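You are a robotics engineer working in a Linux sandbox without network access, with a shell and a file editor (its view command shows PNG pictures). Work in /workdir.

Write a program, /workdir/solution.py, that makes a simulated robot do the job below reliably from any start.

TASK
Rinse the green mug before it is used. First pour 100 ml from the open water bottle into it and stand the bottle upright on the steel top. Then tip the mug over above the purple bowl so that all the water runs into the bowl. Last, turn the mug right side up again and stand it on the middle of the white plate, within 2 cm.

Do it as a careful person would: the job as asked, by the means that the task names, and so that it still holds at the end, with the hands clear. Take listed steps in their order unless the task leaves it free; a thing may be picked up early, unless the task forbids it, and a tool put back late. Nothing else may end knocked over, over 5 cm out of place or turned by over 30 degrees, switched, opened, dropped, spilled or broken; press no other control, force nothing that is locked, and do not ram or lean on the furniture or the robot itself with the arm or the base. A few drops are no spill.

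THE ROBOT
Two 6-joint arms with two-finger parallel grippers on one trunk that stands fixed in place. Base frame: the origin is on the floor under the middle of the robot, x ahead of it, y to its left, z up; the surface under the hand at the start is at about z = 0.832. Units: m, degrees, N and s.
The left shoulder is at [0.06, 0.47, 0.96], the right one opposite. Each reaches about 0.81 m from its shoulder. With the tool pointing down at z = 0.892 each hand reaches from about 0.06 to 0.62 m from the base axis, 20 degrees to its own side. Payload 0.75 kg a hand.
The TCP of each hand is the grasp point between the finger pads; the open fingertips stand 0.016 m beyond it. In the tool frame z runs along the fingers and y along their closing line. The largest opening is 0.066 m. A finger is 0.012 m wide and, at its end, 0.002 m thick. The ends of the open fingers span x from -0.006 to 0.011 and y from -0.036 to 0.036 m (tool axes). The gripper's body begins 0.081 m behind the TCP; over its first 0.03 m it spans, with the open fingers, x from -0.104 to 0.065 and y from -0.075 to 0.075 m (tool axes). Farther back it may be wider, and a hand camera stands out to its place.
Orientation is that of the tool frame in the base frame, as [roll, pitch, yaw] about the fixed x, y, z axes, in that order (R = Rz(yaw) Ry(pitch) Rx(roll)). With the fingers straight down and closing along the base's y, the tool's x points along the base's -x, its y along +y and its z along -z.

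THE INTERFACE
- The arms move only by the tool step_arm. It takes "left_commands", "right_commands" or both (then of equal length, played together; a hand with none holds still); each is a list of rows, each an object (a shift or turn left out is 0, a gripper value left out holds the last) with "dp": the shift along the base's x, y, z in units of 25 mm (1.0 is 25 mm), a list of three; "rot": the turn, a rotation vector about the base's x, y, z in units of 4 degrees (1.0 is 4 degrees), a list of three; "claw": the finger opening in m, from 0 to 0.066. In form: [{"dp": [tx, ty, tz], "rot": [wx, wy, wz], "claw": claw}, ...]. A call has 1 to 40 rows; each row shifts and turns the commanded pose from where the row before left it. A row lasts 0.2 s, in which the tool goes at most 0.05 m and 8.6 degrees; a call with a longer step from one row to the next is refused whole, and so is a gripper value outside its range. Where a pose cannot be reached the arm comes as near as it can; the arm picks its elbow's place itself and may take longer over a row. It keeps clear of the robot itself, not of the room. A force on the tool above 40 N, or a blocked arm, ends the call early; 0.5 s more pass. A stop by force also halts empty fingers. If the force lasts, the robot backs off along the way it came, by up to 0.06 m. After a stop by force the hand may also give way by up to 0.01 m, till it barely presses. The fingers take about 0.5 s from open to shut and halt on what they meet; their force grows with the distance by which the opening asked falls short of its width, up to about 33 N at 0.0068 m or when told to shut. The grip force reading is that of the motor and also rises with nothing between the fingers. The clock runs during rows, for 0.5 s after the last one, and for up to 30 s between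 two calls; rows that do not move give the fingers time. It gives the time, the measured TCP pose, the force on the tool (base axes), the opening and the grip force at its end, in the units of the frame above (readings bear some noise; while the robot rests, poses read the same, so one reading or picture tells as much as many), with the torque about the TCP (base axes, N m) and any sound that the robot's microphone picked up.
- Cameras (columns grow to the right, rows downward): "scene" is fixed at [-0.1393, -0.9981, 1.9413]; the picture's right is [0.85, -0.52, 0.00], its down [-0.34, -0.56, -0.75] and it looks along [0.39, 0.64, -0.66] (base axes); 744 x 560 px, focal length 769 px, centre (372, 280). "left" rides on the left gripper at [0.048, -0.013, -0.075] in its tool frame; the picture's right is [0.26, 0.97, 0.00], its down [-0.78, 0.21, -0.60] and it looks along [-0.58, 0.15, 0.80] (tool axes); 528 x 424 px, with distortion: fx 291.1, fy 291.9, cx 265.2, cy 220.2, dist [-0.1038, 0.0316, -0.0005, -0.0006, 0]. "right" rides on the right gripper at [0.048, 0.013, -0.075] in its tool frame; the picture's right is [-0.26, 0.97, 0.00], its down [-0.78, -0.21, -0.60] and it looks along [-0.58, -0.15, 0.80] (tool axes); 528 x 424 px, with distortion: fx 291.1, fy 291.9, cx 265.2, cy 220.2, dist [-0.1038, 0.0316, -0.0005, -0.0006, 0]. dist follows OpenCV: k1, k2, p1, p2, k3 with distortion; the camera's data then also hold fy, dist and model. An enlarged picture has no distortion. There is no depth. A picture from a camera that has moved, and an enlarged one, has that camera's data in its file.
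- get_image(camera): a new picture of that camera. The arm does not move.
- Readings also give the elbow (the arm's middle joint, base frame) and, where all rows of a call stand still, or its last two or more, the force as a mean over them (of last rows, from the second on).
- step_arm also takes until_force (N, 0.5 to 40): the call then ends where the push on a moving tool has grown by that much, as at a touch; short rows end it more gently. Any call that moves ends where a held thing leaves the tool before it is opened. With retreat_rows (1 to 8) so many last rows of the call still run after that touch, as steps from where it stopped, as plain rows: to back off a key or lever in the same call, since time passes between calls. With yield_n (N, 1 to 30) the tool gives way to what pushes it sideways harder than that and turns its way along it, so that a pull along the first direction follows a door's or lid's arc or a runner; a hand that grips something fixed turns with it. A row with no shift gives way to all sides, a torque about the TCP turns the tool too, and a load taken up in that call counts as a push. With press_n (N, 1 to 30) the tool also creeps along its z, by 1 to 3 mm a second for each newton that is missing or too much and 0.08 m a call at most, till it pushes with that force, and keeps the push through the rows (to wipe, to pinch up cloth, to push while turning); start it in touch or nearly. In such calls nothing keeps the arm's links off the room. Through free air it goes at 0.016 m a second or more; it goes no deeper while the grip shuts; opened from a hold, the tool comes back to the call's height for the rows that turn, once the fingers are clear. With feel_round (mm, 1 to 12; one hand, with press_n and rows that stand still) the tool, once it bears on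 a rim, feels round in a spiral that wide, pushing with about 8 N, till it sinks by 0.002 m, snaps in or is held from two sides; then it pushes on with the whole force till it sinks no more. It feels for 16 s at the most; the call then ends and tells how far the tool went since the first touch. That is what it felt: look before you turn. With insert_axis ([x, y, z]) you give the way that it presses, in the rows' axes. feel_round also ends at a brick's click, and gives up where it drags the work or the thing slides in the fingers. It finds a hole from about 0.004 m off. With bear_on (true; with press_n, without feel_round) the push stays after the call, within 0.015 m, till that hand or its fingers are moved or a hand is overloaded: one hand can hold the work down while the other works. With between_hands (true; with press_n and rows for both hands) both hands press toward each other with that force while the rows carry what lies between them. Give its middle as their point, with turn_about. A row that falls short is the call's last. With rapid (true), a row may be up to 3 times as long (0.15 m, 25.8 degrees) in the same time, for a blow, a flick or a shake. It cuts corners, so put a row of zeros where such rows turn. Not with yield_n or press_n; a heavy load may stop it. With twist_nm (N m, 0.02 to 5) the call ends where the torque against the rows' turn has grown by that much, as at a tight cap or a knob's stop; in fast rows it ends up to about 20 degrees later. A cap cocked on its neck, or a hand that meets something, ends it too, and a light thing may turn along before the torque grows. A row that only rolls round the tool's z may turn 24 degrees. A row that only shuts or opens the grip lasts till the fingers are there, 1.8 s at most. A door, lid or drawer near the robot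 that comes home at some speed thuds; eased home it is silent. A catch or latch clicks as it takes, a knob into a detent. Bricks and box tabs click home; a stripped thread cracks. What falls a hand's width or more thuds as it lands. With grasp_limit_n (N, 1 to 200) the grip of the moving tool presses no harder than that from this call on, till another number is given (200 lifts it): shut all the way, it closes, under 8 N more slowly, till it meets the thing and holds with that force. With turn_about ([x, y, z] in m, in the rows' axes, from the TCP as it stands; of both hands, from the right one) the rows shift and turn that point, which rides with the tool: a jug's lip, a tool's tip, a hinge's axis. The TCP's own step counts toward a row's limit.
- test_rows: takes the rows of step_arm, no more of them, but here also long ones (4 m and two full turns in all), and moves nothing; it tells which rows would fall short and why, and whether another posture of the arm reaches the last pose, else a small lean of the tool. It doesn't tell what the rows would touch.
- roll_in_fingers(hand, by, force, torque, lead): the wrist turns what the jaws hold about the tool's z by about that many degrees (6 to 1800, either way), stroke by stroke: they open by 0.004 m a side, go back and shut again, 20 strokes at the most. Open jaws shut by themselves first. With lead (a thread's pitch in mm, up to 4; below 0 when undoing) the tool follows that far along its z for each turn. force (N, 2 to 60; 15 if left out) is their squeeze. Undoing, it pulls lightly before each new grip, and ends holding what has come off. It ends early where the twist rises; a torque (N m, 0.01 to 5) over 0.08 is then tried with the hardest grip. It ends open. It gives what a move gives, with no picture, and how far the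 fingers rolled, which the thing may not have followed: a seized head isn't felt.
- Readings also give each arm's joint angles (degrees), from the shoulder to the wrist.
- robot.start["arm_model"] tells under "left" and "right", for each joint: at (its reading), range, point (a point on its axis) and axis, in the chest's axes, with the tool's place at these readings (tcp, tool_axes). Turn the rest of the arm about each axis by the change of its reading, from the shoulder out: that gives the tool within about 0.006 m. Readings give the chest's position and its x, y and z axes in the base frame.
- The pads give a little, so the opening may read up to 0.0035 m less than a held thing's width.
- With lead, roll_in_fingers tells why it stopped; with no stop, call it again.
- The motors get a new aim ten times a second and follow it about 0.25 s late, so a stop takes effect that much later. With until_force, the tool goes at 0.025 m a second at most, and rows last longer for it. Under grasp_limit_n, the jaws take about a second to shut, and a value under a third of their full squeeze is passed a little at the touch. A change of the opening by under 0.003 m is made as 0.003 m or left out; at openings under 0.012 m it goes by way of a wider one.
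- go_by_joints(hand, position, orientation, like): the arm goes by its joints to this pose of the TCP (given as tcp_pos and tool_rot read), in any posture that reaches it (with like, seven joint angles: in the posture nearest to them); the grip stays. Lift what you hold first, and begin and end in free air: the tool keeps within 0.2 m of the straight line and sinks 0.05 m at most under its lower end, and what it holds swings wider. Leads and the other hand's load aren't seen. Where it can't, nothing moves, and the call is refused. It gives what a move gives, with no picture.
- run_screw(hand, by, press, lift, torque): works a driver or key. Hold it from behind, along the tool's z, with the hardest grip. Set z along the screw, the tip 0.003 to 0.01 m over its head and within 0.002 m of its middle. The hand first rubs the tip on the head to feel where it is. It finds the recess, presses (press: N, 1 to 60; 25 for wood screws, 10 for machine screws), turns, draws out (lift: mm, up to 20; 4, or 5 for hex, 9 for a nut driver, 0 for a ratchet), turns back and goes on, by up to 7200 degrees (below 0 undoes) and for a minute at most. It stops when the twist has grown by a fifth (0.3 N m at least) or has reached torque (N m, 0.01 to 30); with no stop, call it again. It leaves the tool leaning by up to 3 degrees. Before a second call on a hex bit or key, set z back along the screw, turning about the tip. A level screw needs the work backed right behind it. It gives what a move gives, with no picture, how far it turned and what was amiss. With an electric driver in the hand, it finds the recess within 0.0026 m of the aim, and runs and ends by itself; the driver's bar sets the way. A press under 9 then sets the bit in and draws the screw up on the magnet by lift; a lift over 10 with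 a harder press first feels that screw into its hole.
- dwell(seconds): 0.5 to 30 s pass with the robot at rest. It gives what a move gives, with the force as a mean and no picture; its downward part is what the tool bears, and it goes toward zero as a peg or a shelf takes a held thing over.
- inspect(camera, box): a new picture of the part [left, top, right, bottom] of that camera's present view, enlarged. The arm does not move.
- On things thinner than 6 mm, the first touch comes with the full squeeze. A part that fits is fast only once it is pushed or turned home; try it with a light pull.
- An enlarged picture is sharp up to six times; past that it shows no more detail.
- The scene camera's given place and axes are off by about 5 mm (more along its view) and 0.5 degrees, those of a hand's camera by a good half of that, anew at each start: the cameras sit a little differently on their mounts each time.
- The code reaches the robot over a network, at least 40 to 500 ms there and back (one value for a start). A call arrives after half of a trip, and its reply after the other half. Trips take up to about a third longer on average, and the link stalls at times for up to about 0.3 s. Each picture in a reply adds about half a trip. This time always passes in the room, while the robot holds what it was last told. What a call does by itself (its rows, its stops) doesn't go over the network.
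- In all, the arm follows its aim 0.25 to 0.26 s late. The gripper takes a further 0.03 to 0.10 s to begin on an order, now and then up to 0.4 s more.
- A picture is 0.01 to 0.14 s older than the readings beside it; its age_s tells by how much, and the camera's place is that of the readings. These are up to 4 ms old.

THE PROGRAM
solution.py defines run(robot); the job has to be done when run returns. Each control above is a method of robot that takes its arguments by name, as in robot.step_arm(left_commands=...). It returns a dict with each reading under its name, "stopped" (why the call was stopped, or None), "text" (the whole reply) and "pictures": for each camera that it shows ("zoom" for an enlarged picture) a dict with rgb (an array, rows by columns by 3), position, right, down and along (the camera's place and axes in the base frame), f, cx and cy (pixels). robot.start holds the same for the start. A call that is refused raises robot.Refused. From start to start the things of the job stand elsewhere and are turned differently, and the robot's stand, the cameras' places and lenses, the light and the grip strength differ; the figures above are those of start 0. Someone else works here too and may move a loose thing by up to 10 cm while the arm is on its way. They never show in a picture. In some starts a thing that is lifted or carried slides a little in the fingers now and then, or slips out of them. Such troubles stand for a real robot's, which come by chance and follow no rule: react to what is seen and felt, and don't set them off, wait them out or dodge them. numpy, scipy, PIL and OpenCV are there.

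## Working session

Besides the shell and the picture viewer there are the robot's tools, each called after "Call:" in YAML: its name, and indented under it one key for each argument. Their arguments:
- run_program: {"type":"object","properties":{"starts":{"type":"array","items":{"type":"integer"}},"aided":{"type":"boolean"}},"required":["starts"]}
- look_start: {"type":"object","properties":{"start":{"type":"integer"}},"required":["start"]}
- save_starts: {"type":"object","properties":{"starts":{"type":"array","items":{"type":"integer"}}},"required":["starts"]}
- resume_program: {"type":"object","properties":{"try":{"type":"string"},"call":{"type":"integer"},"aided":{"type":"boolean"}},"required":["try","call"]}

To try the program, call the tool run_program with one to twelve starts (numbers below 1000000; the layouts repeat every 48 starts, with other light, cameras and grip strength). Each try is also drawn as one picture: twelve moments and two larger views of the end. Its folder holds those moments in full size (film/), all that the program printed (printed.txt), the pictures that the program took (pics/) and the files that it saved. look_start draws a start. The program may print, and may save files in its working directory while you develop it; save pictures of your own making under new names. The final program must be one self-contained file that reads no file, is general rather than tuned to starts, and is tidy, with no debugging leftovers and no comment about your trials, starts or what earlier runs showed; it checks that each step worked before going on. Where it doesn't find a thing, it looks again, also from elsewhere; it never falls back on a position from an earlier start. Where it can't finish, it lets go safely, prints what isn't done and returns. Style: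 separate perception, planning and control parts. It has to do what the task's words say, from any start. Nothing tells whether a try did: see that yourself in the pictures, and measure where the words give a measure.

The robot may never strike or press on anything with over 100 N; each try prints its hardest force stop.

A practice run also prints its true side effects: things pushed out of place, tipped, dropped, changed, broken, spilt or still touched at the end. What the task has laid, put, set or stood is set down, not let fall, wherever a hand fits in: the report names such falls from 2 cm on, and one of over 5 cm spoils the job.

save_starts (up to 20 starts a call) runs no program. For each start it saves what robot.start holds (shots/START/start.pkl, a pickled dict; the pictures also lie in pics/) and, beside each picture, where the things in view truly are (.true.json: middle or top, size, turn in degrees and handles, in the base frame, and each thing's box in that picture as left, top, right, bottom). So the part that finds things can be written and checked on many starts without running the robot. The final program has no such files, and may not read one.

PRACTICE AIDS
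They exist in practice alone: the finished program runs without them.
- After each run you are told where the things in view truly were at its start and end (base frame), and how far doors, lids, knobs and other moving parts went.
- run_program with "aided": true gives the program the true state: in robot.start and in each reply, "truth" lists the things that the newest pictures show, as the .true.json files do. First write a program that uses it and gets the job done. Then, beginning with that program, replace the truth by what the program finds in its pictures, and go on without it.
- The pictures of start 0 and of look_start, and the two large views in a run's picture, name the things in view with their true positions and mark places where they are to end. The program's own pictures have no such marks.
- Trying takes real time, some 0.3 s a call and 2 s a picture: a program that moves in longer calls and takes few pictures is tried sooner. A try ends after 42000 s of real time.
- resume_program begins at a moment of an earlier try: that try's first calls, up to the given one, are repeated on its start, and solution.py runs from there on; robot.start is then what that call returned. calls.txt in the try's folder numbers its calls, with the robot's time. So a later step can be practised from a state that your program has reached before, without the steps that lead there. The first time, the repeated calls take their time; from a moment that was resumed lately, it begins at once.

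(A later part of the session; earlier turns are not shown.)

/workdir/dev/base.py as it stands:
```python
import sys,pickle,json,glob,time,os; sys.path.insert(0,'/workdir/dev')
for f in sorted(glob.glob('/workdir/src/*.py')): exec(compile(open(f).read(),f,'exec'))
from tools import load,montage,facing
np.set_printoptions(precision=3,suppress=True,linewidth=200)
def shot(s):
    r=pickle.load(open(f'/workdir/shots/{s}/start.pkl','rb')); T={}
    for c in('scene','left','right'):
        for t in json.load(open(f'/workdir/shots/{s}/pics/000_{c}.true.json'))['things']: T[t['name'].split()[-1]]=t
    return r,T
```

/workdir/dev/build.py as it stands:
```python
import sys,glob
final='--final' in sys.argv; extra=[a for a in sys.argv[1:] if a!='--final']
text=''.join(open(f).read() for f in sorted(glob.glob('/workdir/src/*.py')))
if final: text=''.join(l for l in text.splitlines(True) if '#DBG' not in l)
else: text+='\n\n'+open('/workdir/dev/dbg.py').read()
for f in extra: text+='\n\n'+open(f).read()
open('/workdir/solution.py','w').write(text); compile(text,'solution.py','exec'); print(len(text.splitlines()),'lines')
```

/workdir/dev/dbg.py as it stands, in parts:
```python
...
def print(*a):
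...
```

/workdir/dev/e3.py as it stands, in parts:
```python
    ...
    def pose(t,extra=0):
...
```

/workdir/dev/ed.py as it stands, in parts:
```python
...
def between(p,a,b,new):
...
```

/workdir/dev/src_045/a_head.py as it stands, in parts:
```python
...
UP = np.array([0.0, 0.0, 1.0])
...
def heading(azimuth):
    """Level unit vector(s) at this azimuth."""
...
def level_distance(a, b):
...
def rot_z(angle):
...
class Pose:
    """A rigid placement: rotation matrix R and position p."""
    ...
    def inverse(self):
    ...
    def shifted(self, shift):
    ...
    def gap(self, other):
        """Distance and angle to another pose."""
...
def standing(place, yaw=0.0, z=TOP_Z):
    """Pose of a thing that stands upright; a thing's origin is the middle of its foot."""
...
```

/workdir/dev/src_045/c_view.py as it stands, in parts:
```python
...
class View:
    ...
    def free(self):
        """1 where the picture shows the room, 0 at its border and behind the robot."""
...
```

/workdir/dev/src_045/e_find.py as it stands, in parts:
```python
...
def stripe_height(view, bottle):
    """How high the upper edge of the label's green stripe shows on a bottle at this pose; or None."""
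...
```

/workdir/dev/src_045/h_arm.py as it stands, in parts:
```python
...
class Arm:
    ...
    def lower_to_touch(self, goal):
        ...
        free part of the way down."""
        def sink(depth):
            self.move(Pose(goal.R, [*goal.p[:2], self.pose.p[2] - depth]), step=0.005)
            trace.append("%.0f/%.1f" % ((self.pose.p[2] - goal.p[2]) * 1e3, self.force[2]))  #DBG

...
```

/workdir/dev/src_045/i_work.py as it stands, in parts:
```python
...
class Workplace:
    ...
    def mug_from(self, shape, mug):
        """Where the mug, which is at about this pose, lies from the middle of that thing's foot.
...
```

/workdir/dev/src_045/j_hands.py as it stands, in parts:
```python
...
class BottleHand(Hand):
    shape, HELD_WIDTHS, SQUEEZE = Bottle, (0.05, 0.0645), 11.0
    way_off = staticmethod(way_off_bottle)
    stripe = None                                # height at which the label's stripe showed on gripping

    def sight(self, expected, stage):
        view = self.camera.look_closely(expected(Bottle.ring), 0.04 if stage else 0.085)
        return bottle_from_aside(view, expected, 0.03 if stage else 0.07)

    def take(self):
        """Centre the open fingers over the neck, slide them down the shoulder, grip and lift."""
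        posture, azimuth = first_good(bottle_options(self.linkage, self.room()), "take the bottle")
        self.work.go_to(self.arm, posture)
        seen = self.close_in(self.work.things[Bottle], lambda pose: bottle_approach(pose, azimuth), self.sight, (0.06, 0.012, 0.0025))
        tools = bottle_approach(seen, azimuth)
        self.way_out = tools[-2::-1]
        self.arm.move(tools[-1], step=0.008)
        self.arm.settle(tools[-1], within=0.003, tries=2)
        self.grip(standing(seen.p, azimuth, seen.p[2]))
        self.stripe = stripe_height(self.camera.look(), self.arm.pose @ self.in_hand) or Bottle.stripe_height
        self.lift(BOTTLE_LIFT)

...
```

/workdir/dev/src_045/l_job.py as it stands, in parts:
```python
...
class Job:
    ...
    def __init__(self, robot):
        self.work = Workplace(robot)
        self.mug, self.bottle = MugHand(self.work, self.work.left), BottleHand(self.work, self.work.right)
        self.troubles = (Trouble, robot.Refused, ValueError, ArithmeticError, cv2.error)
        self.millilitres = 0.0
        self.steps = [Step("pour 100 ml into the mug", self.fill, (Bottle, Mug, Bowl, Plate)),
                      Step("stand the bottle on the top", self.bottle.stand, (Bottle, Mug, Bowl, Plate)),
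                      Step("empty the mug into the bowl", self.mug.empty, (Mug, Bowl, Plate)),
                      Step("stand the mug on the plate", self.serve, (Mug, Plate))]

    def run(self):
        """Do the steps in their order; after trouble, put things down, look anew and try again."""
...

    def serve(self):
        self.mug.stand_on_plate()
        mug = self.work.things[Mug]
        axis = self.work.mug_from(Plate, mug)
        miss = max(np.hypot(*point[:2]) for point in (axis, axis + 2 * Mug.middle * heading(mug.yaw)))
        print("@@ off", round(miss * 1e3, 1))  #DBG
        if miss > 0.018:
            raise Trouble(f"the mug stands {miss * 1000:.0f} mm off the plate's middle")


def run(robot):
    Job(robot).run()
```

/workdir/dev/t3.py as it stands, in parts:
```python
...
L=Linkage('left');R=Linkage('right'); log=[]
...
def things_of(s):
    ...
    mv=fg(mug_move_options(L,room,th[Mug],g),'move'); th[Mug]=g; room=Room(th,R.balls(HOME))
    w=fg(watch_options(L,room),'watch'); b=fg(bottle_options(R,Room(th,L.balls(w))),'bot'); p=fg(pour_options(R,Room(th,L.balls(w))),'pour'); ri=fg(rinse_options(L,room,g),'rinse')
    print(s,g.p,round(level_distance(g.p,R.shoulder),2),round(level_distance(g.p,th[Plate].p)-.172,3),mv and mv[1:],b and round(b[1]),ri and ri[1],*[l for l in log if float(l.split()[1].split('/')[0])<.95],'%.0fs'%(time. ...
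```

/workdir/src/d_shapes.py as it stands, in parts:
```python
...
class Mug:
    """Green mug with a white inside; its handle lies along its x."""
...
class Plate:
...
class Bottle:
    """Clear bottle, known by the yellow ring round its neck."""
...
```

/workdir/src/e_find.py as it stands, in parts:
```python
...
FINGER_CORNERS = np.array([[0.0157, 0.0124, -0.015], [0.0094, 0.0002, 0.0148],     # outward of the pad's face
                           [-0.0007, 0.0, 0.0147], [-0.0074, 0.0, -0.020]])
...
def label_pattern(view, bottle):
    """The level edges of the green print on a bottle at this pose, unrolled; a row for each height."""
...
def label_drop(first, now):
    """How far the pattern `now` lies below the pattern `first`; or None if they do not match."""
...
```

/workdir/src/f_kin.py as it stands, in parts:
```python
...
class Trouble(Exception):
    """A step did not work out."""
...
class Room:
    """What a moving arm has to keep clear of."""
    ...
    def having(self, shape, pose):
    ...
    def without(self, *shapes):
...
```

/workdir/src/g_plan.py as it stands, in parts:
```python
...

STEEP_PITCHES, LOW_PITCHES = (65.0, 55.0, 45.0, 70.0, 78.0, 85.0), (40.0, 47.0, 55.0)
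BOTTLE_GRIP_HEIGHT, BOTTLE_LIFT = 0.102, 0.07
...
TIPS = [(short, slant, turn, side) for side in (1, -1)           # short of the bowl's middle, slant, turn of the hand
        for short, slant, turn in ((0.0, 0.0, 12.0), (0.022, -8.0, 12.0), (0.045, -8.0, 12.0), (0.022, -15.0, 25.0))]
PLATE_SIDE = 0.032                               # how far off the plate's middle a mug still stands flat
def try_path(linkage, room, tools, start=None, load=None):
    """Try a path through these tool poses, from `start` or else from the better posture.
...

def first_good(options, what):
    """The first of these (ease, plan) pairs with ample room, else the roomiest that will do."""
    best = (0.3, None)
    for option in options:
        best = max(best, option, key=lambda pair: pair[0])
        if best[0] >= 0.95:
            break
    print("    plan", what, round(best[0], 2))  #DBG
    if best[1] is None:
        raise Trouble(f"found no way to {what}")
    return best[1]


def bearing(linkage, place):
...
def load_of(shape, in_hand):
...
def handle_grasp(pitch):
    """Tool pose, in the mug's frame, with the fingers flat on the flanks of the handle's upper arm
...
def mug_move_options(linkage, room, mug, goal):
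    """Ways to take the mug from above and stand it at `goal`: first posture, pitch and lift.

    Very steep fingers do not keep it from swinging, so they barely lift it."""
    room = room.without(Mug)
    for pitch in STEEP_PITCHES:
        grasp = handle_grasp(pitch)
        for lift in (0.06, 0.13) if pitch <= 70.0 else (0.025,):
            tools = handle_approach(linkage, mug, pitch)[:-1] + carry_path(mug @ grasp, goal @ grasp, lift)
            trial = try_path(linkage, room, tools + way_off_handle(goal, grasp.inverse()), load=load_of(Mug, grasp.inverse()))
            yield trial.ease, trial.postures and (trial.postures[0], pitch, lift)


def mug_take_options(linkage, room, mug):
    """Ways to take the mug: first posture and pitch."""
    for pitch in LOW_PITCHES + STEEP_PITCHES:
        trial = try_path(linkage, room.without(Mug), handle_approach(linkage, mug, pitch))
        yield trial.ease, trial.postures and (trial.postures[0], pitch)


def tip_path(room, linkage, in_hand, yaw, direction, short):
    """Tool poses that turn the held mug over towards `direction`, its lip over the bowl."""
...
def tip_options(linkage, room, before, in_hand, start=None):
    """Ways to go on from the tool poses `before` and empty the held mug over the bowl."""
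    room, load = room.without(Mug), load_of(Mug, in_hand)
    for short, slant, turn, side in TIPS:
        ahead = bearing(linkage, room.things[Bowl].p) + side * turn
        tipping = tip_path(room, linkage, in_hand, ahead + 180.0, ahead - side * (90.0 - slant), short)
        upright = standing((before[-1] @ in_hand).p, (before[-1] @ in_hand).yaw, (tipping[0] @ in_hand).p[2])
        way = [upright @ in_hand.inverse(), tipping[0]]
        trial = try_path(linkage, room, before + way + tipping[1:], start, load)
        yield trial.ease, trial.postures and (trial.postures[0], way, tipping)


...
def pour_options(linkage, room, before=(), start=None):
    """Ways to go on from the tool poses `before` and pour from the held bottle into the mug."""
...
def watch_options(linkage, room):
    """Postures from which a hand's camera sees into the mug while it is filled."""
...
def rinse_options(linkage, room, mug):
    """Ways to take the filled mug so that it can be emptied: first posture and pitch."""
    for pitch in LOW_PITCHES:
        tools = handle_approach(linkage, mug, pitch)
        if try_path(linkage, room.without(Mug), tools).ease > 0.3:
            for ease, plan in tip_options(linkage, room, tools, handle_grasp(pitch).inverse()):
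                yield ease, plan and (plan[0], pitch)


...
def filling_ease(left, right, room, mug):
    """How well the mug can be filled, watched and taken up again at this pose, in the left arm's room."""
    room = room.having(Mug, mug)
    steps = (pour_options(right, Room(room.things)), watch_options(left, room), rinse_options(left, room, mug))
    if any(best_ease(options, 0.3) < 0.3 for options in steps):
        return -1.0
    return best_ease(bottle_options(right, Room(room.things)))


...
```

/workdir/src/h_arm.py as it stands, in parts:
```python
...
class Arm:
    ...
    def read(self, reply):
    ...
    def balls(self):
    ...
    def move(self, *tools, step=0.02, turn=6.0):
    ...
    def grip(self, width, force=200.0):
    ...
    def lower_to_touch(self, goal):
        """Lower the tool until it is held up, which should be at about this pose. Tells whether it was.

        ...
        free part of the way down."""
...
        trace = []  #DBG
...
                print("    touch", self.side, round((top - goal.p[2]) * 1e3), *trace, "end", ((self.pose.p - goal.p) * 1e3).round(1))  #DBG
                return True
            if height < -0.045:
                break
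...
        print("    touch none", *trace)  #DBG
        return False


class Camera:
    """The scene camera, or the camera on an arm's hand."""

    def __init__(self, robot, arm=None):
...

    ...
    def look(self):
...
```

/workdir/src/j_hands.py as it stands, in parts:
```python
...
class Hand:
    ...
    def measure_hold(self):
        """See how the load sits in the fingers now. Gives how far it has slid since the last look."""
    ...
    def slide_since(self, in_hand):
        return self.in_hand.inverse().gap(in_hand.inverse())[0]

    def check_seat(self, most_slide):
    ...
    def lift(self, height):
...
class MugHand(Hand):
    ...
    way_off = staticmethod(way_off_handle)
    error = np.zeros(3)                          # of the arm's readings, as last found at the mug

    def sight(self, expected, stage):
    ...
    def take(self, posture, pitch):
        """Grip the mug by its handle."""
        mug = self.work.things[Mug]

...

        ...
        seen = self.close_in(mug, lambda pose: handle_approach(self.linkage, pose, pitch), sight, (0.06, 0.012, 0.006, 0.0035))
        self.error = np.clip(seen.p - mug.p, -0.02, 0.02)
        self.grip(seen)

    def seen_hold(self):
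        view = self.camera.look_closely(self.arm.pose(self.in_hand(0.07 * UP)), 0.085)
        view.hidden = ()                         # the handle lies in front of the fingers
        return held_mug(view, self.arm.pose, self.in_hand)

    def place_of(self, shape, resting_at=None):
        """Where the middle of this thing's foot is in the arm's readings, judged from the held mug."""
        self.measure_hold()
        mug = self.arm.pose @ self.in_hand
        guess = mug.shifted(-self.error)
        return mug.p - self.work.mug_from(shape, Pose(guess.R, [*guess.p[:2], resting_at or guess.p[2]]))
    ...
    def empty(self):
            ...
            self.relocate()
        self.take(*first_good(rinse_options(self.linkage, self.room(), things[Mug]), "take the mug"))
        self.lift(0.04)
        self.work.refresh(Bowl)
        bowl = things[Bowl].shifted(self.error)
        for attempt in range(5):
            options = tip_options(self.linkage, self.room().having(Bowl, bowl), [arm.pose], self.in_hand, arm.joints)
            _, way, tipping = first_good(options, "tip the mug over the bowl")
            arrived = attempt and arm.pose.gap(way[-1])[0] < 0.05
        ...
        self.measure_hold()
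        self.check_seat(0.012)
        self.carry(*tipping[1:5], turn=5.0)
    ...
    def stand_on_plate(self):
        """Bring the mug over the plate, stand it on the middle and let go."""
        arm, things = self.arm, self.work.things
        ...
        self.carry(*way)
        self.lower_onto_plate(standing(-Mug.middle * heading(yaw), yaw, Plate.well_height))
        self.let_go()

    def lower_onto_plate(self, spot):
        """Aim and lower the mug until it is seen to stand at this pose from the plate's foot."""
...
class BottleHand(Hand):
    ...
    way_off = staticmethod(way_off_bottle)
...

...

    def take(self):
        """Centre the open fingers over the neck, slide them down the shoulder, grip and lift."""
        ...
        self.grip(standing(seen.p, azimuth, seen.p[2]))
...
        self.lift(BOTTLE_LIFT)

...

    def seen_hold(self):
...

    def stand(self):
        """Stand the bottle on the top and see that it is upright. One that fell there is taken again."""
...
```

```bash
cd /workdir; cat > /tmp/e1.py <<'EOF'
import sys; sys.path.insert(0,'dev'); from ed import *
sub('j_hands',"    stripe = None                                # height at which the label's stripe showed on gripping","    label = None                                 # how the label showed on gripping")
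sub('j_hands',"        self.stripe = stripe_height(self.camera.look(), self.arm.pose @ self.in_hand) or Bottle.stripe_height\n","        self.label = self.label_now()\n")
between('j_hands',"    def seen_hold(self):\n        stripe =","    def stand(self):",'''    def label_now(self):
        return label_pattern(self.camera.look(), self.arm.pose @ self.as_gripped)

    def seen_hold(self):
        drop = label_drop(self.label, self.label_now())
        return None if drop is None else self.as_gripped @ Pose(p=-drop * UP)

''')
between('h_arm',"        def sink(depth):","class Camera:",'''        top, free = self.pose.p[2], []
        trace = []  #DBG
        for _ in range(35):
            self.move(Pose(goal.R, [*goal.p[:2], self.pose.p[2] - (0.004 if free else 0.007)]), step=0.005)
            height, force = self.pose.p[2] - goal.p[2], self.force[2]
            trace.append("%.0f/%.1f" % (height * 1e3, force))  #DBG
            if force > (np.median(free) + np.interp(height, [0.0, 0.025], [3.0, 6.0]) if free else 11.0):
                print("    touch", self.side, round((top - goal.p[2]) * 1e3), *trace, "end", ((self.pose.p - goal.p) * 1e3).round(1))  #DBG
                return True
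            if height < -0.045:
                break
            if self.pose.p[2] < top - 0.007:
                free.append(force)
        print("    touch none", *trace)  #DBG
        return False


''')
EOF
python3 /tmp/e1.py; grep -h "touch" runs/04[3-5]*/log.txt | cut -c1-220
```

```text
    touch left 39 32/4.1 24/2.3 20/3.5 14/-1.3 13/3.4 8/3.6 4/3.7 3/5.5 2/5.8 1/6.6 -0/9.0 end [-0.9 -2.1 -0.4]
    touch none 34/2.3 30/2.2 26/3.2 22/1.6 18/2.7 14/2.1 10/1.9 5/2.5 1/3.0 -3/2.0 -6/2.3 -11/2.8 -14/2.3 -18/1.5 -22/2.1 -26/3.5 -30/2.7 -34/1.8 -38/2.7 -43/3.0 -46/2.7
    touch none 35/1.7 31/3.5 27/2.0 24/2.8 20/1.1 16/2.8 12/3.0 7/2.9 4/0.6 -0/2.1 -5/2.7 -9/2.0 -12/2.0 -16/2.2 -20/2.1 -24/2.8 -28/2.6 -32/2.6 -37/3.4 -41/2.1 -45/2.8 -48/3.6
    touch none 35/2.7 31/2.3 27/2.8 22/1.0 17/2.7 15/2.3 11/2.7 6/2.9 2/2.6 -2/2.5 -6/3.1 -10/2.4 -14/2.4 -18/1.8 -21/2.3 -25/2.2 -29/2.2 -34/2.7 -37/3.4 -41/3.2 -46/2.8
    touch left 40 39/4.3 29/3.5 25/3.7 22/3.8 18/3.7 12/0.6 9/2.5 5/3.3 4/3.9 3/4.4 2/9.4 end [0.9 0.5 2.4]
    touch right 43 34/2.7 29/2.5 26/2.3 21/3.6 18/2.5 13/2.7 9/3.8 5/3.0 2/2.8 2/13.7 end [0.5 0.4 2.2]
    touch none 36/5.0 36/9.7 36/15.6 36/17.7 36/21.1 36/10.3 36/19.3 36/17.6 36/20.3 35/20.4 35/18.7 36/19.6 35/18.7 35/18.9 35/18.7 35/16.9 34/18.7 34/21.1 34/20.3 34/16.4 34/18.0 35/18.4 35/18.2 34/18.4 34/16.8 34/22.0
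    touch none 33/16.3 33/17.4 33/20.0 33/15.8 33/15.5 33/13.8 33/14.2 33/13.6 33/14.1 33/13.2 33/13.0 33/13.4 33/15.6 33/15.0 33/14.3 33/14.0 33/15.1 33/14.1 33/14.3 33/15.0 32/14.8 32/13.6 32/13.8 32/14.3 32/14.2 32/14
    touch left 49 49/15.8 39/16.7 39/17.9 37/20.0 37/19.0 36/23.5 36/28.2 end [ 1.   0.1 35.9]
    touch left 41 34/5.7 30/5.0 26/4.8 23/3.7 18/3.9 15/4.9 11/4.5 6/4.5 3/6.1 2/8.9 end [ 0.6 -1.   2. ]
    touch right 41 34/3.5 30/4.8 26/3.1 22/4.2 19/2.9 15/3.3 11/2.8 7/3.8 2/4.1 -1/3.6 -5/3.1 -6/13.7 end [ 0.  -0.6 -5.8]
    touch left 41 37/2.7 28/3.8 24/3.8 21/3.2 17/2.9 13/2.6 8/4.2 5/2.9 3/4.7 3/7.6 end [ 0.4 -1.4  2.6]
    touch left 42 35/4.3 30/4.1 26/5.4 23/5.3 18/4.9 14/2.4 11/4.6 7/4.1 3/4.1 0/6.9 -0/11.6 end [ 0.5 -0.9 -0.4]
    touch right 42 35/2.8 31/3.2 27/2.6 23/2.7 18/1.8 14/2.2 11/2.8 6/2.7 1/2.4 -0/6.9 end [ 0.6  0.3 -0.1]
    touch right 42 34/0.8 29/2.8 26/3.1 22/3.6 18/2.6 15/3.0 10/3.2 7/8.2 end [-0.1  0.2  7.3]
    touch left 39 32/3.7 24/3.3 21/3.9 16/3.3 13/2.9 8/2.9 3/0.3 0/2.4 -1/3.4 -1/7.9 end [ 1.2 -0.1 -0.8]
    touch left 38 32/2.9 26/3.8 22/3.0 17/4.1 13/2.9 9/3.5 4/1.6 3/6.3 3/7.7 end [ 1.4 -1.2  2.6]
    touch right 42 33/3.2 28/4.1 24/3.3 21/3.6 17/3.3 13/3.2 10/4.2 6/3.1 2/5.1 -1/9.8 end [ 0.6  0.8 -1.1]
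    touch left 38 32/3.6 24/3.7 20/3.4 16/3.3 12/4.2 8/3.4 4/3.9 2/3.2 1/5.9 -1/8.3 end [ 1.   0.1 -0.6]
```

```bash
cd /workdir; cat > dev/t10.py <<'EOF'
exec(open('/workdir/dev/t3.py').read().split("if __name__")[0])
import itertools
ALL=[(sh,sl,tu,si) for sh,sl,tu in ((0,0,12),(0,0,25),(0,0,35),(0.022,-8,12),(0.022,-8,25),(0.022,-15,35),(0.045,-8,12),(0.045,-8,25),(0.045,-15,35),(0.022,-25,35),(0,-25,25)) for si in (1,-1)]
print(ALL)
for s in eval(sys.argv[1]):
    th=things_of(s); HOME=np.array([60.1,24.5,33,0,123,60.1])
    if len(sys.argv)>3: th[Bowl]=th[Bowl].shifted(float(sys.argv[3])*heading(bearing(L,th[Bowl].p)))
    room=Room(th,R.balls(HOME)).without(Mug)
    for pitch in eval(sys.argv[2]):
        ih=handle_grasp(pitch).inverse(); out=[]
        for short,slant,turn,side in ALL:
            ahead=bearing(L,th[Bowl].p)+side*turn
            tp=tip_path(room,L,ih,ahead+180,ahead-side*(90-slant),short)
            out.append(try_path(L,room,tp,None,load_of(Mug,ih)).ease)
        print('%2d %.2f %d'%(s,level_distance(th[Bowl].p,L.shoulder),pitch),' '.join('%4.1f'%e if e>-1 else '   .' for e in out))
EOF
time python3 dev/t10.py '[0,1,2,3,14,15,16,17,18,24,41]' '[40,55,62]'
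```

```text
[(0, 0, 12, 1), (0, 0, 12, -1), (0, 0, 25, 1), (0, 0, 25, -1), (0, 0, 35, 1), (0, 0, 35, -1), (0.022, -8, 12, 1), (0.022, -8, 12, -1), (0.022, -8, 25, 1), (0.022, -8, 25, -1), (0.022, -15, 35, 1), (0.022, -15, 35, -1), (0.045, -8, 12, 1), (0.045, -8, 12, -1), (0.045, -8, 25, 1), (0.045, -8, 25, -1), (0.045, -15, 35, 1), (0.045, -15, 35, -1), (0.022, -25, 35, 1), (0.022, -25, 35, -1), (0, -25, 25, 1), (0, -25, 25, -1)]
 0 0.68 40  1.1  1.1  0.8  0.8  0.4  0.4  1.1  1.1  1.1  1.1  1.1  1.1  1.1  1.1  1.1  1.1  1.1  1.1  1.1  1.1  1.1  1.1
 0 0.68 55  0.2  0.2  0.1  0.1    .    .  0.8  0.8  0.8  0.8  0.7  0.7  0.8  0.8  0.4  0.4  0.7  0.7  0.8  0.8  0.5  0.5
 0 0.68 62    .    .    .    .    .    .  0.5  0.5  0.5  0.5  0.4  0.4  0.5  0.5  0.1  0.1  0.4  0.4  0.5  0.5  0.3  0.3
 1 0.74 40 -0.0 -0.0    .    .    .    .  0.6  0.6  0.3  0.3  0.2  0.2  1.1  1.1  0.8  0.8  0.6  0.6  0.3  0.2  0.0  0.0
 1 0.74 55    .    .    .    .    .    .  0.1  0.1    .    .    .    .  0.5  0.5  0.1  0.1    .    .    .    .    .    .
 1 0.74 62    .    .    .    .    .    .    .    .    .    .    .    .  0.2  0.2    .    .    .    .    .    .    .    .
 2 0.70 40  0.9  0.9  0.4  0.4    .    .  1.1  1.1  1.1  1.1  1.1  1.1  1.1  1.1  1.1  1.1  1.1  1.1  1.1  1.1  0.9  0.9
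 2 0.70 55  0.2  0.2    .    .    .    .  0.8  0.8  0.5  0.5  0.4  0.4  0.8  0.8  0.8  0.8  0.7  0.6  0.6  0.6  0.4  0.4
 2 0.70 62    .    .    .    .    .    .  0.5  0.5  0.1  0.1    .    .  0.5  0.5  0.5  0.5  0.4  0.4  0.3  0.3  0.1  0.1
 3 0.69 40  1.0  1.0  0.5  0.5  0.1  0.1  1.1  1.1  1.1  1.1  1.1  1.1  1.1  1.1  1.1  1.1  1.1  1.1  1.1  1.1  1.0  1.0
 3 0.69 55  0.2  0.2    .    .    .    .  0.8  0.8  0.7  0.7  0.6  0.6  0.8  0.8  0.6  0.6  0.5  0.6  0.7  0.7  0.5  0.5
 3 0.69 62    .    .    .    .    .    .  0.5  0.5  0.3  0.3 -0.0 -0.0  0.5  0.5  0.3  0.3  0.3  0.3  0.4  0.4  0.3  0.3
14 0.75 40 -0.0 -0.0    .    .    .    .  0.6  0.6  0.3  0.3  0.2  0.2  1.1  1.1  0.8  0.8  0.6  0.6  0.2  0.2 -0.0 -0.0
14 0.75 55    .    .    .    .    .    .  0.0  0.0    .    .    .    .  0.5  0.5  0.1  0.1    .    .    .    .    .    .
14 0.75 62    .    .    .    .    .    .    .    .    .    .    .    .  0.2  0.2    .    .    .    .    .    .    .    .
15 0.69 40  1.0  1.0  0.5  0.5  0.0  0.0  1.1  1.1  1.1  1.1  1.1  1.1  1.1  1.1  1.1  1.1  1.1  1.1  1.1  1.1  1.0  1.0
15 0.69 55  0.2  0.2    .    .    .    .  0.8  0.8  0.6  0.6  0.5  0.5  0.8  0.8  0.7  0.7  0.6  0.6  0.7  0.7  0.5  0.5
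15 0.69 62    .    .    .    .    .    .  0.5  0.5  0.3  0.3    .    .  0.5  0.5  0.4  0.4  0.3  0.3  0.4  0.4  0.2  0.2
16 0.71 40  0.7  0.7  0.2  0.2    .    .  1.1  1.1  1.0  1.0  0.9  0.9  1.1  1.1  1.1  1.1  1.1  1.1  0.9  0.9  0.7  0.7
16 0.71 55  0.1  0.1    .    .    .    .  0.7  0.8  0.3  0.3  0.2  0.2  0.8  0.8  0.8  0.8  0.7  0.7  0.4  0.4  0.2  0.2
16 0.71 62    .    .    .    .    .    .  0.4  0.4    .    .    .    .  0.5  0.5  0.5  0.5  0.2  0.2  0.1  0.0 -0.1 -0.1
17 0.67 40  1.1  1.1  1.0  1.0  0.6  0.6  1.1  1.1  1.1  1.1  1.1  1.1  1.1  1.1  1.1  1.1  1.1  1.1  1.1  1.1  1.1  1.1
17 0.67 55  0.2  0.3  0.4  0.4    .    .  0.8  0.8  0.7  0.7  0.6  0.6  0.8  0.8  0.5  0.5  0.8  0.8  0.8  0.8  0.5  0.5
17 0.67 62    .    .    .    .    .    .  0.5  0.5  0.4  0.4  0.3  0.3  0.5  0.5  0.2  0.2  0.5  0.5  0.5  0.5  0.3  0.3
18 0.70 40  0.8  0.8  0.3  0.3    .    .  1.1  1.1  1.1  1.1  1.0  1.0  1.1  1.1  1.1  1.1  1.1  1.1  1.1  1.1  0.8  0.8
18 0.70 55  0.2  0.2    .    .    .    .  0.7  0.8  0.5  0.5  0.3  0.3  0.8  0.8  0.8  0.8  0.7  0.7  0.5  0.5  0.3  0.3
18 0.70 62    .    .    .    .    .    .  0.5  0.5 -0.0 -0.0    .    .  0.5  0.5  0.5  0.5  0.4  0.4  0.2  0.2  0.0  0.0
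24 0.75 40 -0.1 -0.1    .    .    .    .  0.6  0.6  0.3  0.3  0.1  0.1  1.1  1.1  0.7  0.7  0.6  0.6  0.2  0.2 -0.0 -0.0
24 0.75 55    .    .    .    .    .    .  0.0  0.0    .    .    .    .  0.5  0.5  0.1  0.1    .    .    .    .    .    .
24 0.75 62    .    .    .    .    .    .    .    .    .    .    .    .  0.2  0.2    .    .    .    .    .    .    .    .
41 0.74 40  0.1  0.1    .    .    .    .  0.8  0.8  0.4  0.4  0.3  0.3  1.1  1.1  0.9  0.9  0.8  0.8  0.4  0.4  0.1  0.1
41 0.74 55    .    .    .    .    .    .  0.2  0.2    .    .    .    .  0.6  0.6  0.2  0.2  0.1  0.1    .    . -0.4 -0.4
41 0.74 62    .    .    .    .    .    .    .    .    .    .    .    .  0.3  0.3    .    .    .    .    .    .    .    .
real	0m23.526s
user	0m22.662s
sys	0m0.150s
```

```bash
cd /workdir; sed -i 's/^ALL=.*/ALL=[(sh,sl,tu,1) for sh in (0.022,0.045) for sl in (0,-8,-16) for tu in (-12,0,12,20)]/' dev/t10.py; time python3 dev/t10.py '[0,1,14,16,17,5,6,7]' '[48,55]'
```

```text
[(0.022, 0, -12, 1), (0.022, 0, 0, 1), (0.022, 0, 12, 1), (0.022, 0, 20, 1), (0.022, -8, -12, 1), (0.022, -8, 0, 1), (0.022, -8, 12, 1), (0.022, -8, 20, 1), (0.022, -16, -12, 1), (0.022, -16, 0, 1), (0.022, -16, 12, 1), (0.022, -16, 20, 1), (0.045, 0, -12, 1), (0.045, 0, 0, 1), (0.045, 0, 12, 1), (0.045, 0, 20, 1), (0.045, -8, -12, 1), (0.045, -8, 0, 1), (0.045, -8, 12, 1), (0.045, -8, 20, 1), (0.045, -16, -12, 1), (0.045, -16, 0, 1), (0.045, -16, 12, 1), (0.045, -16, 20, 1)]
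 0 0.68 48    .    .  0.7  1.1    .    .  1.1  1.1    .    .  1.1  1.1    .    .  0.7  0.8    .    .  1.1  1.1    .    .  1.1  1.1
 0 0.68 55    .    .  0.3  0.7    .    .  0.8  1.0    .    .  0.8  1.1    .    .  0.3  0.4    .    .  0.8  0.9    .    .  0.8  1.1
 1 0.74 48    .    .  0.1 -0.2    .    .  0.4  0.1    .    .  0.4  0.3    .    .  0.6  0.3    .    .  0.8  0.6    .    .  0.9  0.7
 1 0.74 55    .    . -0.2    .    .    .  0.1 -0.2    .    .  0.2  0.0    .    .  0.2 -0.0    .    .  0.5  0.3    .    .  0.6  0.5
14 0.75 48    .    .  0.1 -0.2    .    .  0.3  0.1    .    .  0.4  0.3    .    .  0.5  0.2    .    .  0.8  0.6    .    .  0.8  0.7
14 0.75 55    .    . -0.2    .    .    .  0.0 -0.2    .    .  0.1 -0.0    .    .  0.2    .    .    .  0.5  0.3    .    .  0.6  0.4
16 0.71 48    .    .  0.6  0.5    .    .  1.0  0.8    .    .  1.1  1.0    .    .  0.7  0.9    .    .  1.1  1.1    .    .  1.1  1.1
16 0.71 55    .    .  0.2  0.2    .    .  0.7  0.5    .    .  0.7  0.7    .    .  0.2  0.6    .    .  0.8  1.0    .    .  0.8  1.1
17 0.67 48    .    .  0.7  1.0    .    .  1.1  1.1    .    .  1.1  1.1    .    .  0.7  0.6    .    .  1.1  1.1    .    .  1.1  1.1
17 0.67 55    .    .  0.3  0.6    .    .  0.8  0.9    .    .  0.8  1.1    .    .  0.3  0.2    .    .  0.8  1.0    .    .  0.8  1.1
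 5 0.71 48    .    .  0.6  0.5    .    .  1.0  0.8    .    .  1.1  1.0    .    .  0.7  1.0    .    .  1.1  1.1    .    .  1.1  1.1
 5 0.71 55    .    .  0.2  0.2    .    .  0.7  0.5    .    .  0.7  0.7    .    .  0.2  0.6    .    .  0.8  1.0    .    .  0.8  1.1
 6 0.60 48    .    .  0.7  0.3    .    .  1.1  1.1    .    .  1.1  1.1    .    .  1.1  0.4    .    .  1.1  1.1    .    .  1.1  1.1
 6 0.60 55    .    .  0.6    .    .    .  0.7  1.1    .    .  0.8  1.1    .    .  0.7  0.1    .    .  0.7  1.1    .    .  0.7  1.1
 7 0.70 48    .    .  0.6  0.8    .    .  1.1  1.1    .    .  1.1  1.1    .    .  0.7  1.0    .    .  1.1  1.1    .    .  1.1  1.1
 7 0.70 55    .    .  0.2  0.5    .    .  0.8  0.8    .    .  0.7  1.0    .    .  0.3  0.6    .    .  0.8  0.9    .    .  0.8  1.1
real	0m11.700s
user	0m11.414s
sys	0m0.061s
```

```bash
cd /workdir; ls runs/045_start16 | grep -v jpg; grep -h "@@ off" runs/*/log.txt | tr '\n' ' '; for s in 16 17 18; do grep -n "over plate\|sight.*mug\|@@ off\|  held" runs/045_start$s/log.txt | tail -12 | cut -c1-170; echo; done
```

```text
calls.txt
film
film.png
log.txt
pics
printed.txt
solution.py
@@ off 2.6 @@ off 8.9 @@ off 4.4 @@ off 7.8 @@ off 17.9 @@ off 11.0 @@ off 11.6 170:  held [0.78, 0.77, 0.74, 0.76, 0.7, 0.77, 0.76, 0.76, 0.27, 0.32] 0.78 [ 4.3 -2.4 -3.9] [0.8 1.4 3. ]
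174:  held [0.79, 0.77, 0.8, 0.6, 0.82, 0.78, 0.77, 0.8, 0.28, 0.5] 0.82 [-1.8  3.   1.4] [-2.4 -0.2 -0.8]
176:  sight right mug 0 0.61 0.92 fit [ 0.3342 -0.0329  0.8998] 0.6 0.86 0.5
177:  over plate [-11.6   5.2  57.5]
179:  held [0.79, 0.78, 0.81, 0.77, 0.75, 0.78, 0.78, 0.79, 0.55, 0.78] 0.78 [-0.8  1.   0.5] [-0.8 -0.3 -1.2]
181:  sight right mug 0 0.66 0.89 fit [ 0.3456 -0.0394  0.8835] 3.4 0.92 0.5
182:  over plate [-1.4 -0.9 39.9]
185:  held [0.79, 0.79, 0.84, 0.76, 0.7, 0.79, 0.79, 0.82, 0.46, 0.56] 0.84 [ 1.5 -5.8 -1.3] [2.4 0.4 2.6]
187:  sight right mug 0 0.69 0.7 fit [ 0.3497 -0.0423  0.8485] 3.5 0.93 0.5
188:  over plate [ 0.7 -3.   4.5]
190:  sight right mug 0 0.6 0.67 fit [ 0.3538 -0.0476  0.8455] 3.5 0.92 0.5
191:@@ off 17.9

213:  held [0.76, 0.76, 0.76, 0.76, 0.83, 0.76, 0.76, 0.76, 0.66, 0.43] 0.83 [ 0.1 -0.4  0.1] [ 0.4 -0.1  0.7]
219:  sight right mug 0 0.91 0.88 fit [0.5925 0.333  0.968 ] 3.1 0.96 1.0
222:  held [0.76, 0.76, 0.76, 0.76, 0.84, 0.76, 0.76, 0.76, 0.29, 0.38] 0.84 [ 0.  -0.5 -0.3] [-0.2  0.5 -0.2]
225:  held [0.78, 0.77, 0.79, 0.75, 0.61, 0.78, 0.56, 0.65, 0.27, 0.42] 0.79 [ 4.6 -0.5 -5. ] [0.4 0.6 1.6]
229:  held [0.8, 0.78, 0.82, 0.74, 0.8, 0.78, 0.78, 0.81, 0.36, 0.44] 0.82 [ 0.   0.1 -0.4] [-0.4 -0.3 -0.3]
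231:  sight right mug 0 0.77 0.89 fit [ 0.3241 -0.0786  0.9142] 1.4 0.87 0.4
232:  over plate [-8.5 -2.5 62.4]
235:  held [0.8, 0.78, 0.84, 0.77, 0.81, 0.79, 0.78, 0.84, 0.43, 0.54] 0.84 [-0.3  0.4  0.2] [0.2 0.2 0.5]
237:  sight right mug 0 0.66 0.63 fit [ 0.335  -0.076   0.8542] 0.1 0.95 0.5
238:  over plate [ 1.7 -0.8  2.1]
240:  sight right mug 0 0.65 0.63 fit [ 0.3352 -0.0759  0.854 ] 0.1 0.94 0.5
241:@@ off 11.0

182:  held [0.77, 0.76, 0.8, 0.76, 0.62, 0.76, 0.76, 0.78, 0.25, 0.45] 0.8 [ 0.1 -0.7  0.3] [-0.1  0.3  0.4]
184:  sight scene mug 0 0.63 0.97 fit [0.6417 0.275  0.993 ] 1.8 0.96 1.1
187:  held [0.77, 0.76, 0.79, 0.76, 0.56, 0.76, 0.76, 0.78, 0.27, 0.51] 0.79 [ 0.2  0.1 -0.2] [ 0.6  0.6 -0.2]
190:  held [0.77, 0.77, 0.79, 0.73, 0.77, 0.77, 0.77, 0.78, 0.25, 0.45] 0.79 [ 0.4 -0.1 -0.4] [-0.6 -1.1  0.5]
194:  held [0.78, 0.77, 0.81, 0.63, 0.85, 0.77, 0.76, 0.79, 0.32, 0.81] 0.85 [-0.3  0.4 -0. ] [-0.1  0.3 -1.1]
196:  sight right mug 0 0.78 0.9 fit [0.3135 0.0093 0.9161] 4.2 0.81 0.5
197:  over plate [-9.9 -5.4 65.4]
200:  held [0.8, 0.76, 0.82, 0.46, 0.69, 0.76, 0.76, 0.81, 0.31, 0.32] 0.82 [-0.7  1.6  0.8] [ 0.2 -0.1  1.4]
202:  sight right mug 0 0.65 0.61 fit [0.3257 0.0174 0.8535] 2.0 0.89 0.5
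203:  over plate [3.2 1.  2.4]
205:  sight right mug 0 0.65 0.6 fit [0.3255 0.0173 0.8527] 2.0 0.89 0.5
206:@@ off 11.6
```

```bash
cd /workdir; cat > /tmp/e2.py <<'EOF'
import sys; sys.path.insert(0,'dev'); from ed import *
sub('g_plan',"STEEP_PITCHES, LOW_PITCHES = (65.0, 55.0, 45.0, 70.0, 78.0, 85.0), (40.0, 47.0, 55.0)",
 "MOVE_PITCHES = (62.0, 55.0, 48.0, 70.0, 78.0, 85.0)              # of the fingers on the handle, the best first\nRINSE_PITCHES = (55.0, 62.0, 48.0, 41.0)\nSTEEPEST_BRACE = 70.0                            # steeper fingers do not reach the mug's wall")
sub('g_plan',"((0.0, 0.0, 12.0), (0.022, -8.0, 12.0), (0.045, -8.0, 12.0), (0.022, -15.0, 25.0))]","((0.0, 16.0, 20.0), (0.022, 16.0, 18.0), (0.045, 16.0, 18.0), (0.045, 16.0, 12.0),\n                                   (0.022, 20.0, 30.0))]")
sub('g_plan',"side * (90.0 - slant)","side * (90.0 + slant)")
between('g_plan',"def first_good(","    print(\"    plan\"",'''def first_good(options, what, ample=0.95, least=0.3):
    """The plan of the first of these (ease, plan) pairs with ample room, else the roomiest that will do."""
    best = (least, None)
    for option in options:
        best = max(best, option, key=lambda pair: pair[0])
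        if best[0] >= ample:
            break
''')
sub('g_plan',"    for pitch in STEEP_PITCHES:","    for pitch in MOVE_PITCHES:")
sub('g_plan',"if pitch <= 70.0 else","if pitch <= STEEPEST_BRACE else")
sub('g_plan',"LOW_PITCHES + STEEP_PITCHES","dict.fromkeys(RINSE_PITCHES + MOVE_PITCHES)")
sub('g_plan',"in LOW_PITCHES:","in RINSE_PITCHES:")
sub('j_hands',"self.in_hand.inverse().gap(in_hand.inverse())[0]","self.in_hand.gap(in_hand)[0]")
sub('j_hands','''        self.error = np.clip(seen.p - mug.p, -0.02, 0.02)
        self.grip(seen)
''','''        self.error = np.clip(seen.p - mug.p, -0.02, 0.02)
        self.arm.grip(self.LOOSE)
        self.arm.move(seen @ handle_grasp(pitch).shifted([-0.0045 * (pitch <= STEEPEST_BRACE), 0.0, 0.0]), step=0.002)
        self.grip(seen)
        self.measure_hold()
        self.as_gripped, self.taken_from = self.in_hand, self.arm.pose @ self.in_hand
        print("@@ took", pitch, (self.in_hand.inverse()(FINGER_CORNERS[1]) * 1e3).round(1), self.arm.width)  #DBG

    def let_go(self):
        if self.in_hand:
            self.arm.grip(self.LOOSE)
        super().let_go()
''')
sub('j_hands','"""Grip the mug by its handle."""','"""Grip the mug by its handle, with the fingers\' ends nudged against its wall."""')
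sub('j_hands','''    error = np.zeros(3)                          # of the arm's readings, as last found at the mug
''','''    LOOSE = 0.024                                # opening at which the handle is just free
    MOST_SLIDE = 0.02                            # of the mug's foot, before it is gripped anew
    error = np.zeros(3)                          # of the arm's readings, as last found at the mug
    drift = np.zeros(3)                          # how the mug shifted when it was last let go on the plate
''')
sub('j_hands','''        self.take(*first_good(rinse_options(self.linkage, self.room(), things[Mug]), "take the mug"))
        self.lift(0.04)
''','''        self.take(*first_good(rinse_options(self.linkage, self.room(), things[Mug]), "take the mug", ample=0.55))
        self.lift(0.04)
''')
sub('j_hands','''        for attempt in range(5):
            options = tip_options(''','''        for attempt in range(5):
            self.check_seat(self.MOST_SLIDE)
            options = tip_options(''')
sub('j_hands','first_good(options, "tip the mug over the bowl")','first_good(options, "tip the mug over the bowl", ample=0.7, least=0.1)')
sub('j_hands',"self.check_seat(0.012)","self.check_seat(self.MOST_SLIDE)")
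sub('j_hands','''        self.lower_onto_plate(standing(-Mug.middle * heading(yaw), yaw, Plate.well_height))
        self.let_go()
''','''        spot = standing(-Mug.middle * heading(yaw) - 0.5 * self.drift, yaw, Plate.well_height)
        self.lower_onto_plate(spot)
        self.let_go()
        axis = self.work.mug_from(Plate, things[Mug])
        self.drift = np.clip(axis - spot.p, -0.01, 0.01)
        miss = max(np.hypot(*point[:2]) for point in (axis, axis + 2 * Mug.middle * heading(yaw)))
        print("@@ off", round(miss * 1e3, 1), (self.drift @ rot_z(yaw) * 1e3).round(1))  #DBG
        if miss > 0.0165:
            raise Trouble(f"the mug stands {miss * 1000:.0f} mm off the plate's middle")
''')
sub('j_hands','stand it on the middle and let go."""','stand it on the middle, let go and see where it stands."""')
between('l_job',"    def serve(self):","\ndef run(robot)","")
sub('l_job',"self.serve","self.mug.stand_on_plate")
sub('g_plan','''    """How well the mug can be filled, watched and taken up again at this pose, in the left arm's room."""
    room = room.having(Mug, mug)
    steps = (pour_options(right, Room(room.things)), watch_options(left, room), rinse_options(left, room, mug))
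''','''    """How well the mug can be filled, watched and taken up again at this pose, in the left arm's room."""
    room = room.having(Mug, mug)
    steps = (pour_options(right, Room(room.things)), watch_options(left, room), mug_take_options(left, room, mug, RINSE_PITCHES[:1]))
''')
sub('g_plan',"def mug_take_options(linkage, room, mug):","def mug_take_options(linkage, room, mug, pitches=RINSE_PITCHES + MOVE_PITCHES[3:]):")
sub('g_plan',"dict.fromkeys(RINSE_PITCHES + MOVE_PITCHES)","pitches")
EOF
python3 /tmp/e2.py; tail -12 src/l_job.py; python3 dev/build.py; (python3 dev/t3.py 'range(24)' > /tmp/t3a.txt & python3 dev/t3.py 'range(24,48)' > /tmp/t3b.txt; wait); cat /tmp/t3a.txt /tmp/t3b.txt
```

```text
        work.go_to(left, first_good(watch_options(left.linkage, work.room(left)), "watch the mug"))
        work.refresh(Mug, Plate, Bowl)
        self.bottle.take()
        pouring = Pouring(work, self.bottle, self.millilitres)
        try:
            pouring.run()
        finally:
            self.millilitres = pouring.millilitres


def run(robot):
    Job(robot).run()
2023 lines
0 [0.281 0.113 0.832] 0.62 0.093 (85.0, 0.025) -54 55.0 place 0.88/8 move 0.88/10 8s
1 [0.284 0.155 0.832] 0.66 0.053 (62.0, 0.06) -18 41.0 2s
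2 [0.403 0.063 0.841] 0.63 -0.14 (62.0, 0.06) -28 55.0 place 0.80/5 3s
3 [0.326 0.011 0.841] 0.55 -0.14 (62.0, 0.06) -21 55.0 place 0.80/5 4s
4 [ 0.407 -0.006  0.841] 0.58 -0.14 (55.0, 0.06) 67 41.0 place 0.80/6 3s
5 [ 0.367 -0.013  0.841] 0.55 -0.14 (62.0, 0.06) -6 48.0 place 0.80/3 4s
6 [0.334 0.125 0.832] 0.66 0.065 (70.0, 0.06) -50 55.0 1s
7 [0.319 0.138 0.832] 0.66 0.053 (62.0, 0.06) -41 55.0 2s
8 [0.317 0.161 0.832] 0.68 0.043 (62.0, 0.06) -39 55.0 place 0.84/7 5s
9 [0.334 0.127 0.832] 0.66 0.071 (78.0, 0.025) -48 55.0 1s
10 [0.319 0.185 0.832] 0.7 0.048 (62.0, 0.06) -41 55.0 place 0.84/7 bot 0.84/3 pour 0.85/5 2s
11 [0.574 0.005 0.832] 0.7 0.05 (48.0, 0.06) -13 41.0 place 0.86/4 move 0.86/10 bot 0.81/6 pour 0.81/5 5s
12 [ 0.499 -0.06   0.832] 0.6 0.06 (48.0, 0.06) -11 48.0 rinse 0.87/30 3s
13 [0.374 0.006 0.841] 0.57 -0.14 (62.0, 0.06) -6 48.0 place 0.80/3 4s
14 [0.287 0.152 0.832] 0.66 0.053 (62.0, 0.06) -20 41.0 3s
15 [ 0.352 -0.023  0.841] 0.53 -0.14 (62.0, 0.06) -29 48.0 place 0.80/4 2s
16 [0.29  0.183 0.832] 0.69 0.045 (62.0, 0.06) -34 55.0 place 0.81/7 bot 0.81/3 3s
17 [0.289 0.146 0.832] 0.66 0.052 (62.0, 0.06) -28 55.0 place 0.87/10 bot 0.87/6 5s
18 [0.534 0.017 0.832] 0.68 0.042 (48.0, 0.06) -39 41.0 place 0.82/5 move 0.92/10 bot 0.90/3 3s
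19 [0.319 0.161 0.832] 0.68 0.043 (62.0, 0.06) -32 55.0 place 0.84/7 3s
20 [0.416 0.06  0.841] 0.64 -0.14 (62.0, 0.06) 73 55.0 place 0.80/2 2s
21 [0.295 0.144 0.832] 0.66 0.068 (62.0, 0.06) -13 55.0 1s
22 [0.403 0.076 0.841] 0.64 -0.14 (62.0, 0.06) 72 55.0 place 0.80/2 2s
23 [ 0.353 -0.02   0.841] 0.54 -0.14 (62.0, 0.06) -20 48.0 place 0.80/4 3s
24 [0.319 0.144 0.832] 0.67 0.044 (62.0, 0.06) -24 41.0 place 0.86/9 4s
25 [ 0.37  -0.014  0.841] 0.55 -0.14 (62.0, 0.06) -21 48.0 place 0.80/3 3s
26 [0.407 0.012 0.841] 0.59 -0.14 (62.0, 0.06) -27 48.0 place 0.80/4 4s
27 [ 0.387 -0.025  0.841] 0.55 -0.14 (55.0, 0.06) -25 41.0 place 0.80/5 4s
28 [ 0.505 -0.044  0.832] 0.62 0.049 (48.0, 0.06) -28 48.0 2s
29 [0.319 0.166 0.832] 0.69 0.049 (62.0, 0.06) 52 55.0 1s
30 [0.418 0.075 0.841] 0.65 -0.14 (62.0, 0.06) 77 55.0 place 0.80/2 2s
31 [0.368 0.029 0.841] 0.59 -0.14 (62.0, 0.06) -18 55.0 place 0.80/3 3s
32 [0.428 0.044 0.841] 0.63 -0.14 (62.0, 0.06) 82 48.0 place 0.80/5 2s
33 [0.319 0.143 0.832] 0.67 0.044 (62.0, 0.06) -40 48.0 place 0.86/7 5s
34 [0.277 0.185 0.832] 0.69 0.047 (62.0, 0.06) -11 55.0 place 0.92/8 3s
35 [0.319 0.184 0.832] 0.7 0.08 (62.0, 0.06) 65 48.0 place 0.87/9 bot 0.87/6 pour 0.87/5 4s
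36 [0.276 0.15  0.832] 0.66 0.059 (62.0, 0.06) -31 55.0 1s
37 [0.319 0.146 0.832] 0.67 0.049 (62.0, 0.06) -47 55.0 2s
38 [0.378 0.047 0.841] 0.61 -0.14 (62.0, 0.06) -18 48.0 place 0.80/3 3s
39 [0.319 0.169 0.832] 0.69 0.044 (62.0, 0.06) 53 55.0 place 0.85/8 2s
40 [0.286 0.174 0.832] 0.68 0.043 (62.0, 0.06) -38 55.0 place 0.83/8 4s
41 [0.385 0.018 0.841] 0.59 -0.14 (62.0, 0.06) -31 48.0 place 0.80/4 4s
42 [0.3   0.185 0.832] 0.7 0.047 (62.0, 0.06) 8 55.0 place 0.85/8 bot 0.85/6 6s
43 [0.309 0.17  0.832] 0.69 0.046 (62.0, 0.06) -10 48.0 place 0.90/7 5s
44 [0.402 0.024 0.841] 0.6 -0.14 (62.0, 0.06) 78 48.0 place 0.80/3 2s
45 [0.298 0.185 0.832] 0.7 0.047 (62.0, 0.06) 60 48.0 place 0.92/6 3s
46 [0.402 0.045 0.841] 0.62 -0.14 (62.0, 0.06) -16 48.0 place 0.80/2 4s
47 [0.319 0.129 0.832] 0.65 0.066 (70.0, 0.06) 55 55.0 1s
```

```bash
cd /workdir; sed -i "s/ri=fg(rinse_options(L,room,g),'rinse')/ri=[0,{}]; [ri[1].update({p[1]:round(float(max(e,ri[1].get(p[1],0))),1)}) for e,p in rinse_options(L,room,g) if p]/" dev/t3.py; nohup python3 dev/t3.py '[1,4,5,11,12,13,14,15,18,23,24,25,26,27,28,32,33,35,38,41,43,44,45,46]' > /tmp/t3c.txt 2>&1 &
```

```text
(no output)
```

Call:
run_program:
  starts: [15,19,20,21,22,23,24,25,26,27,28,29]

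```text
start 15: the simulator could not run this start; take another

start 19: the simulator could not run this start; take another

start 20: the simulator could not run this start; take another

start 21: the simulator could not run this start; take another

start 22: the simulator could not run this start; take another

start 23: the simulator could not run this start; take another

start 24: the simulator could not run this start; take another

start 25: the simulator could not run this start; take another

start 26: the simulator could not run this start; take another

start 27: the simulator could not run this start; take another

start 28: the simulator could not run this start; take another

start 29: the program ran to its end; ended at 337 s after 362 calls; force stops 0; side effects: mug tipped; picture: runs/057_start29/film.png
truly, at the start (base frame, m): sparkling water bottle middle [0.444, -0.314, 0.938], turned 10.0 degrees; mug middle [0.33, 0.266, 0.879], turned -90.0 degrees; steel draining top top [0.59, -0.01, 0.832], turned -90.0 degrees; purple mixing bowl middle [0.711, 0.212, 0.879], turned -13.0 degrees; dinner plate middle [0.372, -0.049, 0.844], turned 104.0 degrees; lid middle [0.53, -0.25, 0.838], turned -90.0 degrees
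truly, at the end (base frame, m): sparkling water bottle middle [0.445, -0.311, 0.938], turned 10.0 degrees; mug middle [0.322, 0.158, 0.888], turned -100.0 degrees; steel draining top top [0.59, -0.01, 0.832], turned -90.0 degrees; purple mixing bowl middle [0.711, 0.212, 0.879], turned -13.0 degrees; dinner plate middle [0.372, -0.049, 0.844], turned 104.0 degrees; lid middle [0.53, -0.25, 0.838], turned -90.0 degrees
@@ relocate [0.319  0.1766 0.832 ] 62.0 0.06
@@ took 62.0 [38.8 -0.7 49.1] 0.0084
@@ stood None 171
Trouble while trying to pour 100 ml into the mug: found no way to take the bottle
@@ relocate [0.319  0.1766 0.832 ] 62.0 0.06
@@ took 62.0 [40.  -0.2 49.4] 0.0084
@@ stood None 171
Trouble while trying to pour 100 ml into the mug: the right arm was stopped: stopped in row 9 (right hand): the held thing left the tool; the commanded pose is now the measured one
Trouble while trying to look around: the mug was not found
Trouble while trying to look around: the mug was not found
Trouble while trying to look around: the mug was not found
Not done: pour 100 ml into the mug; stand the bottle on the top; empty the mug into the bowl; stand the mug on the plate
```

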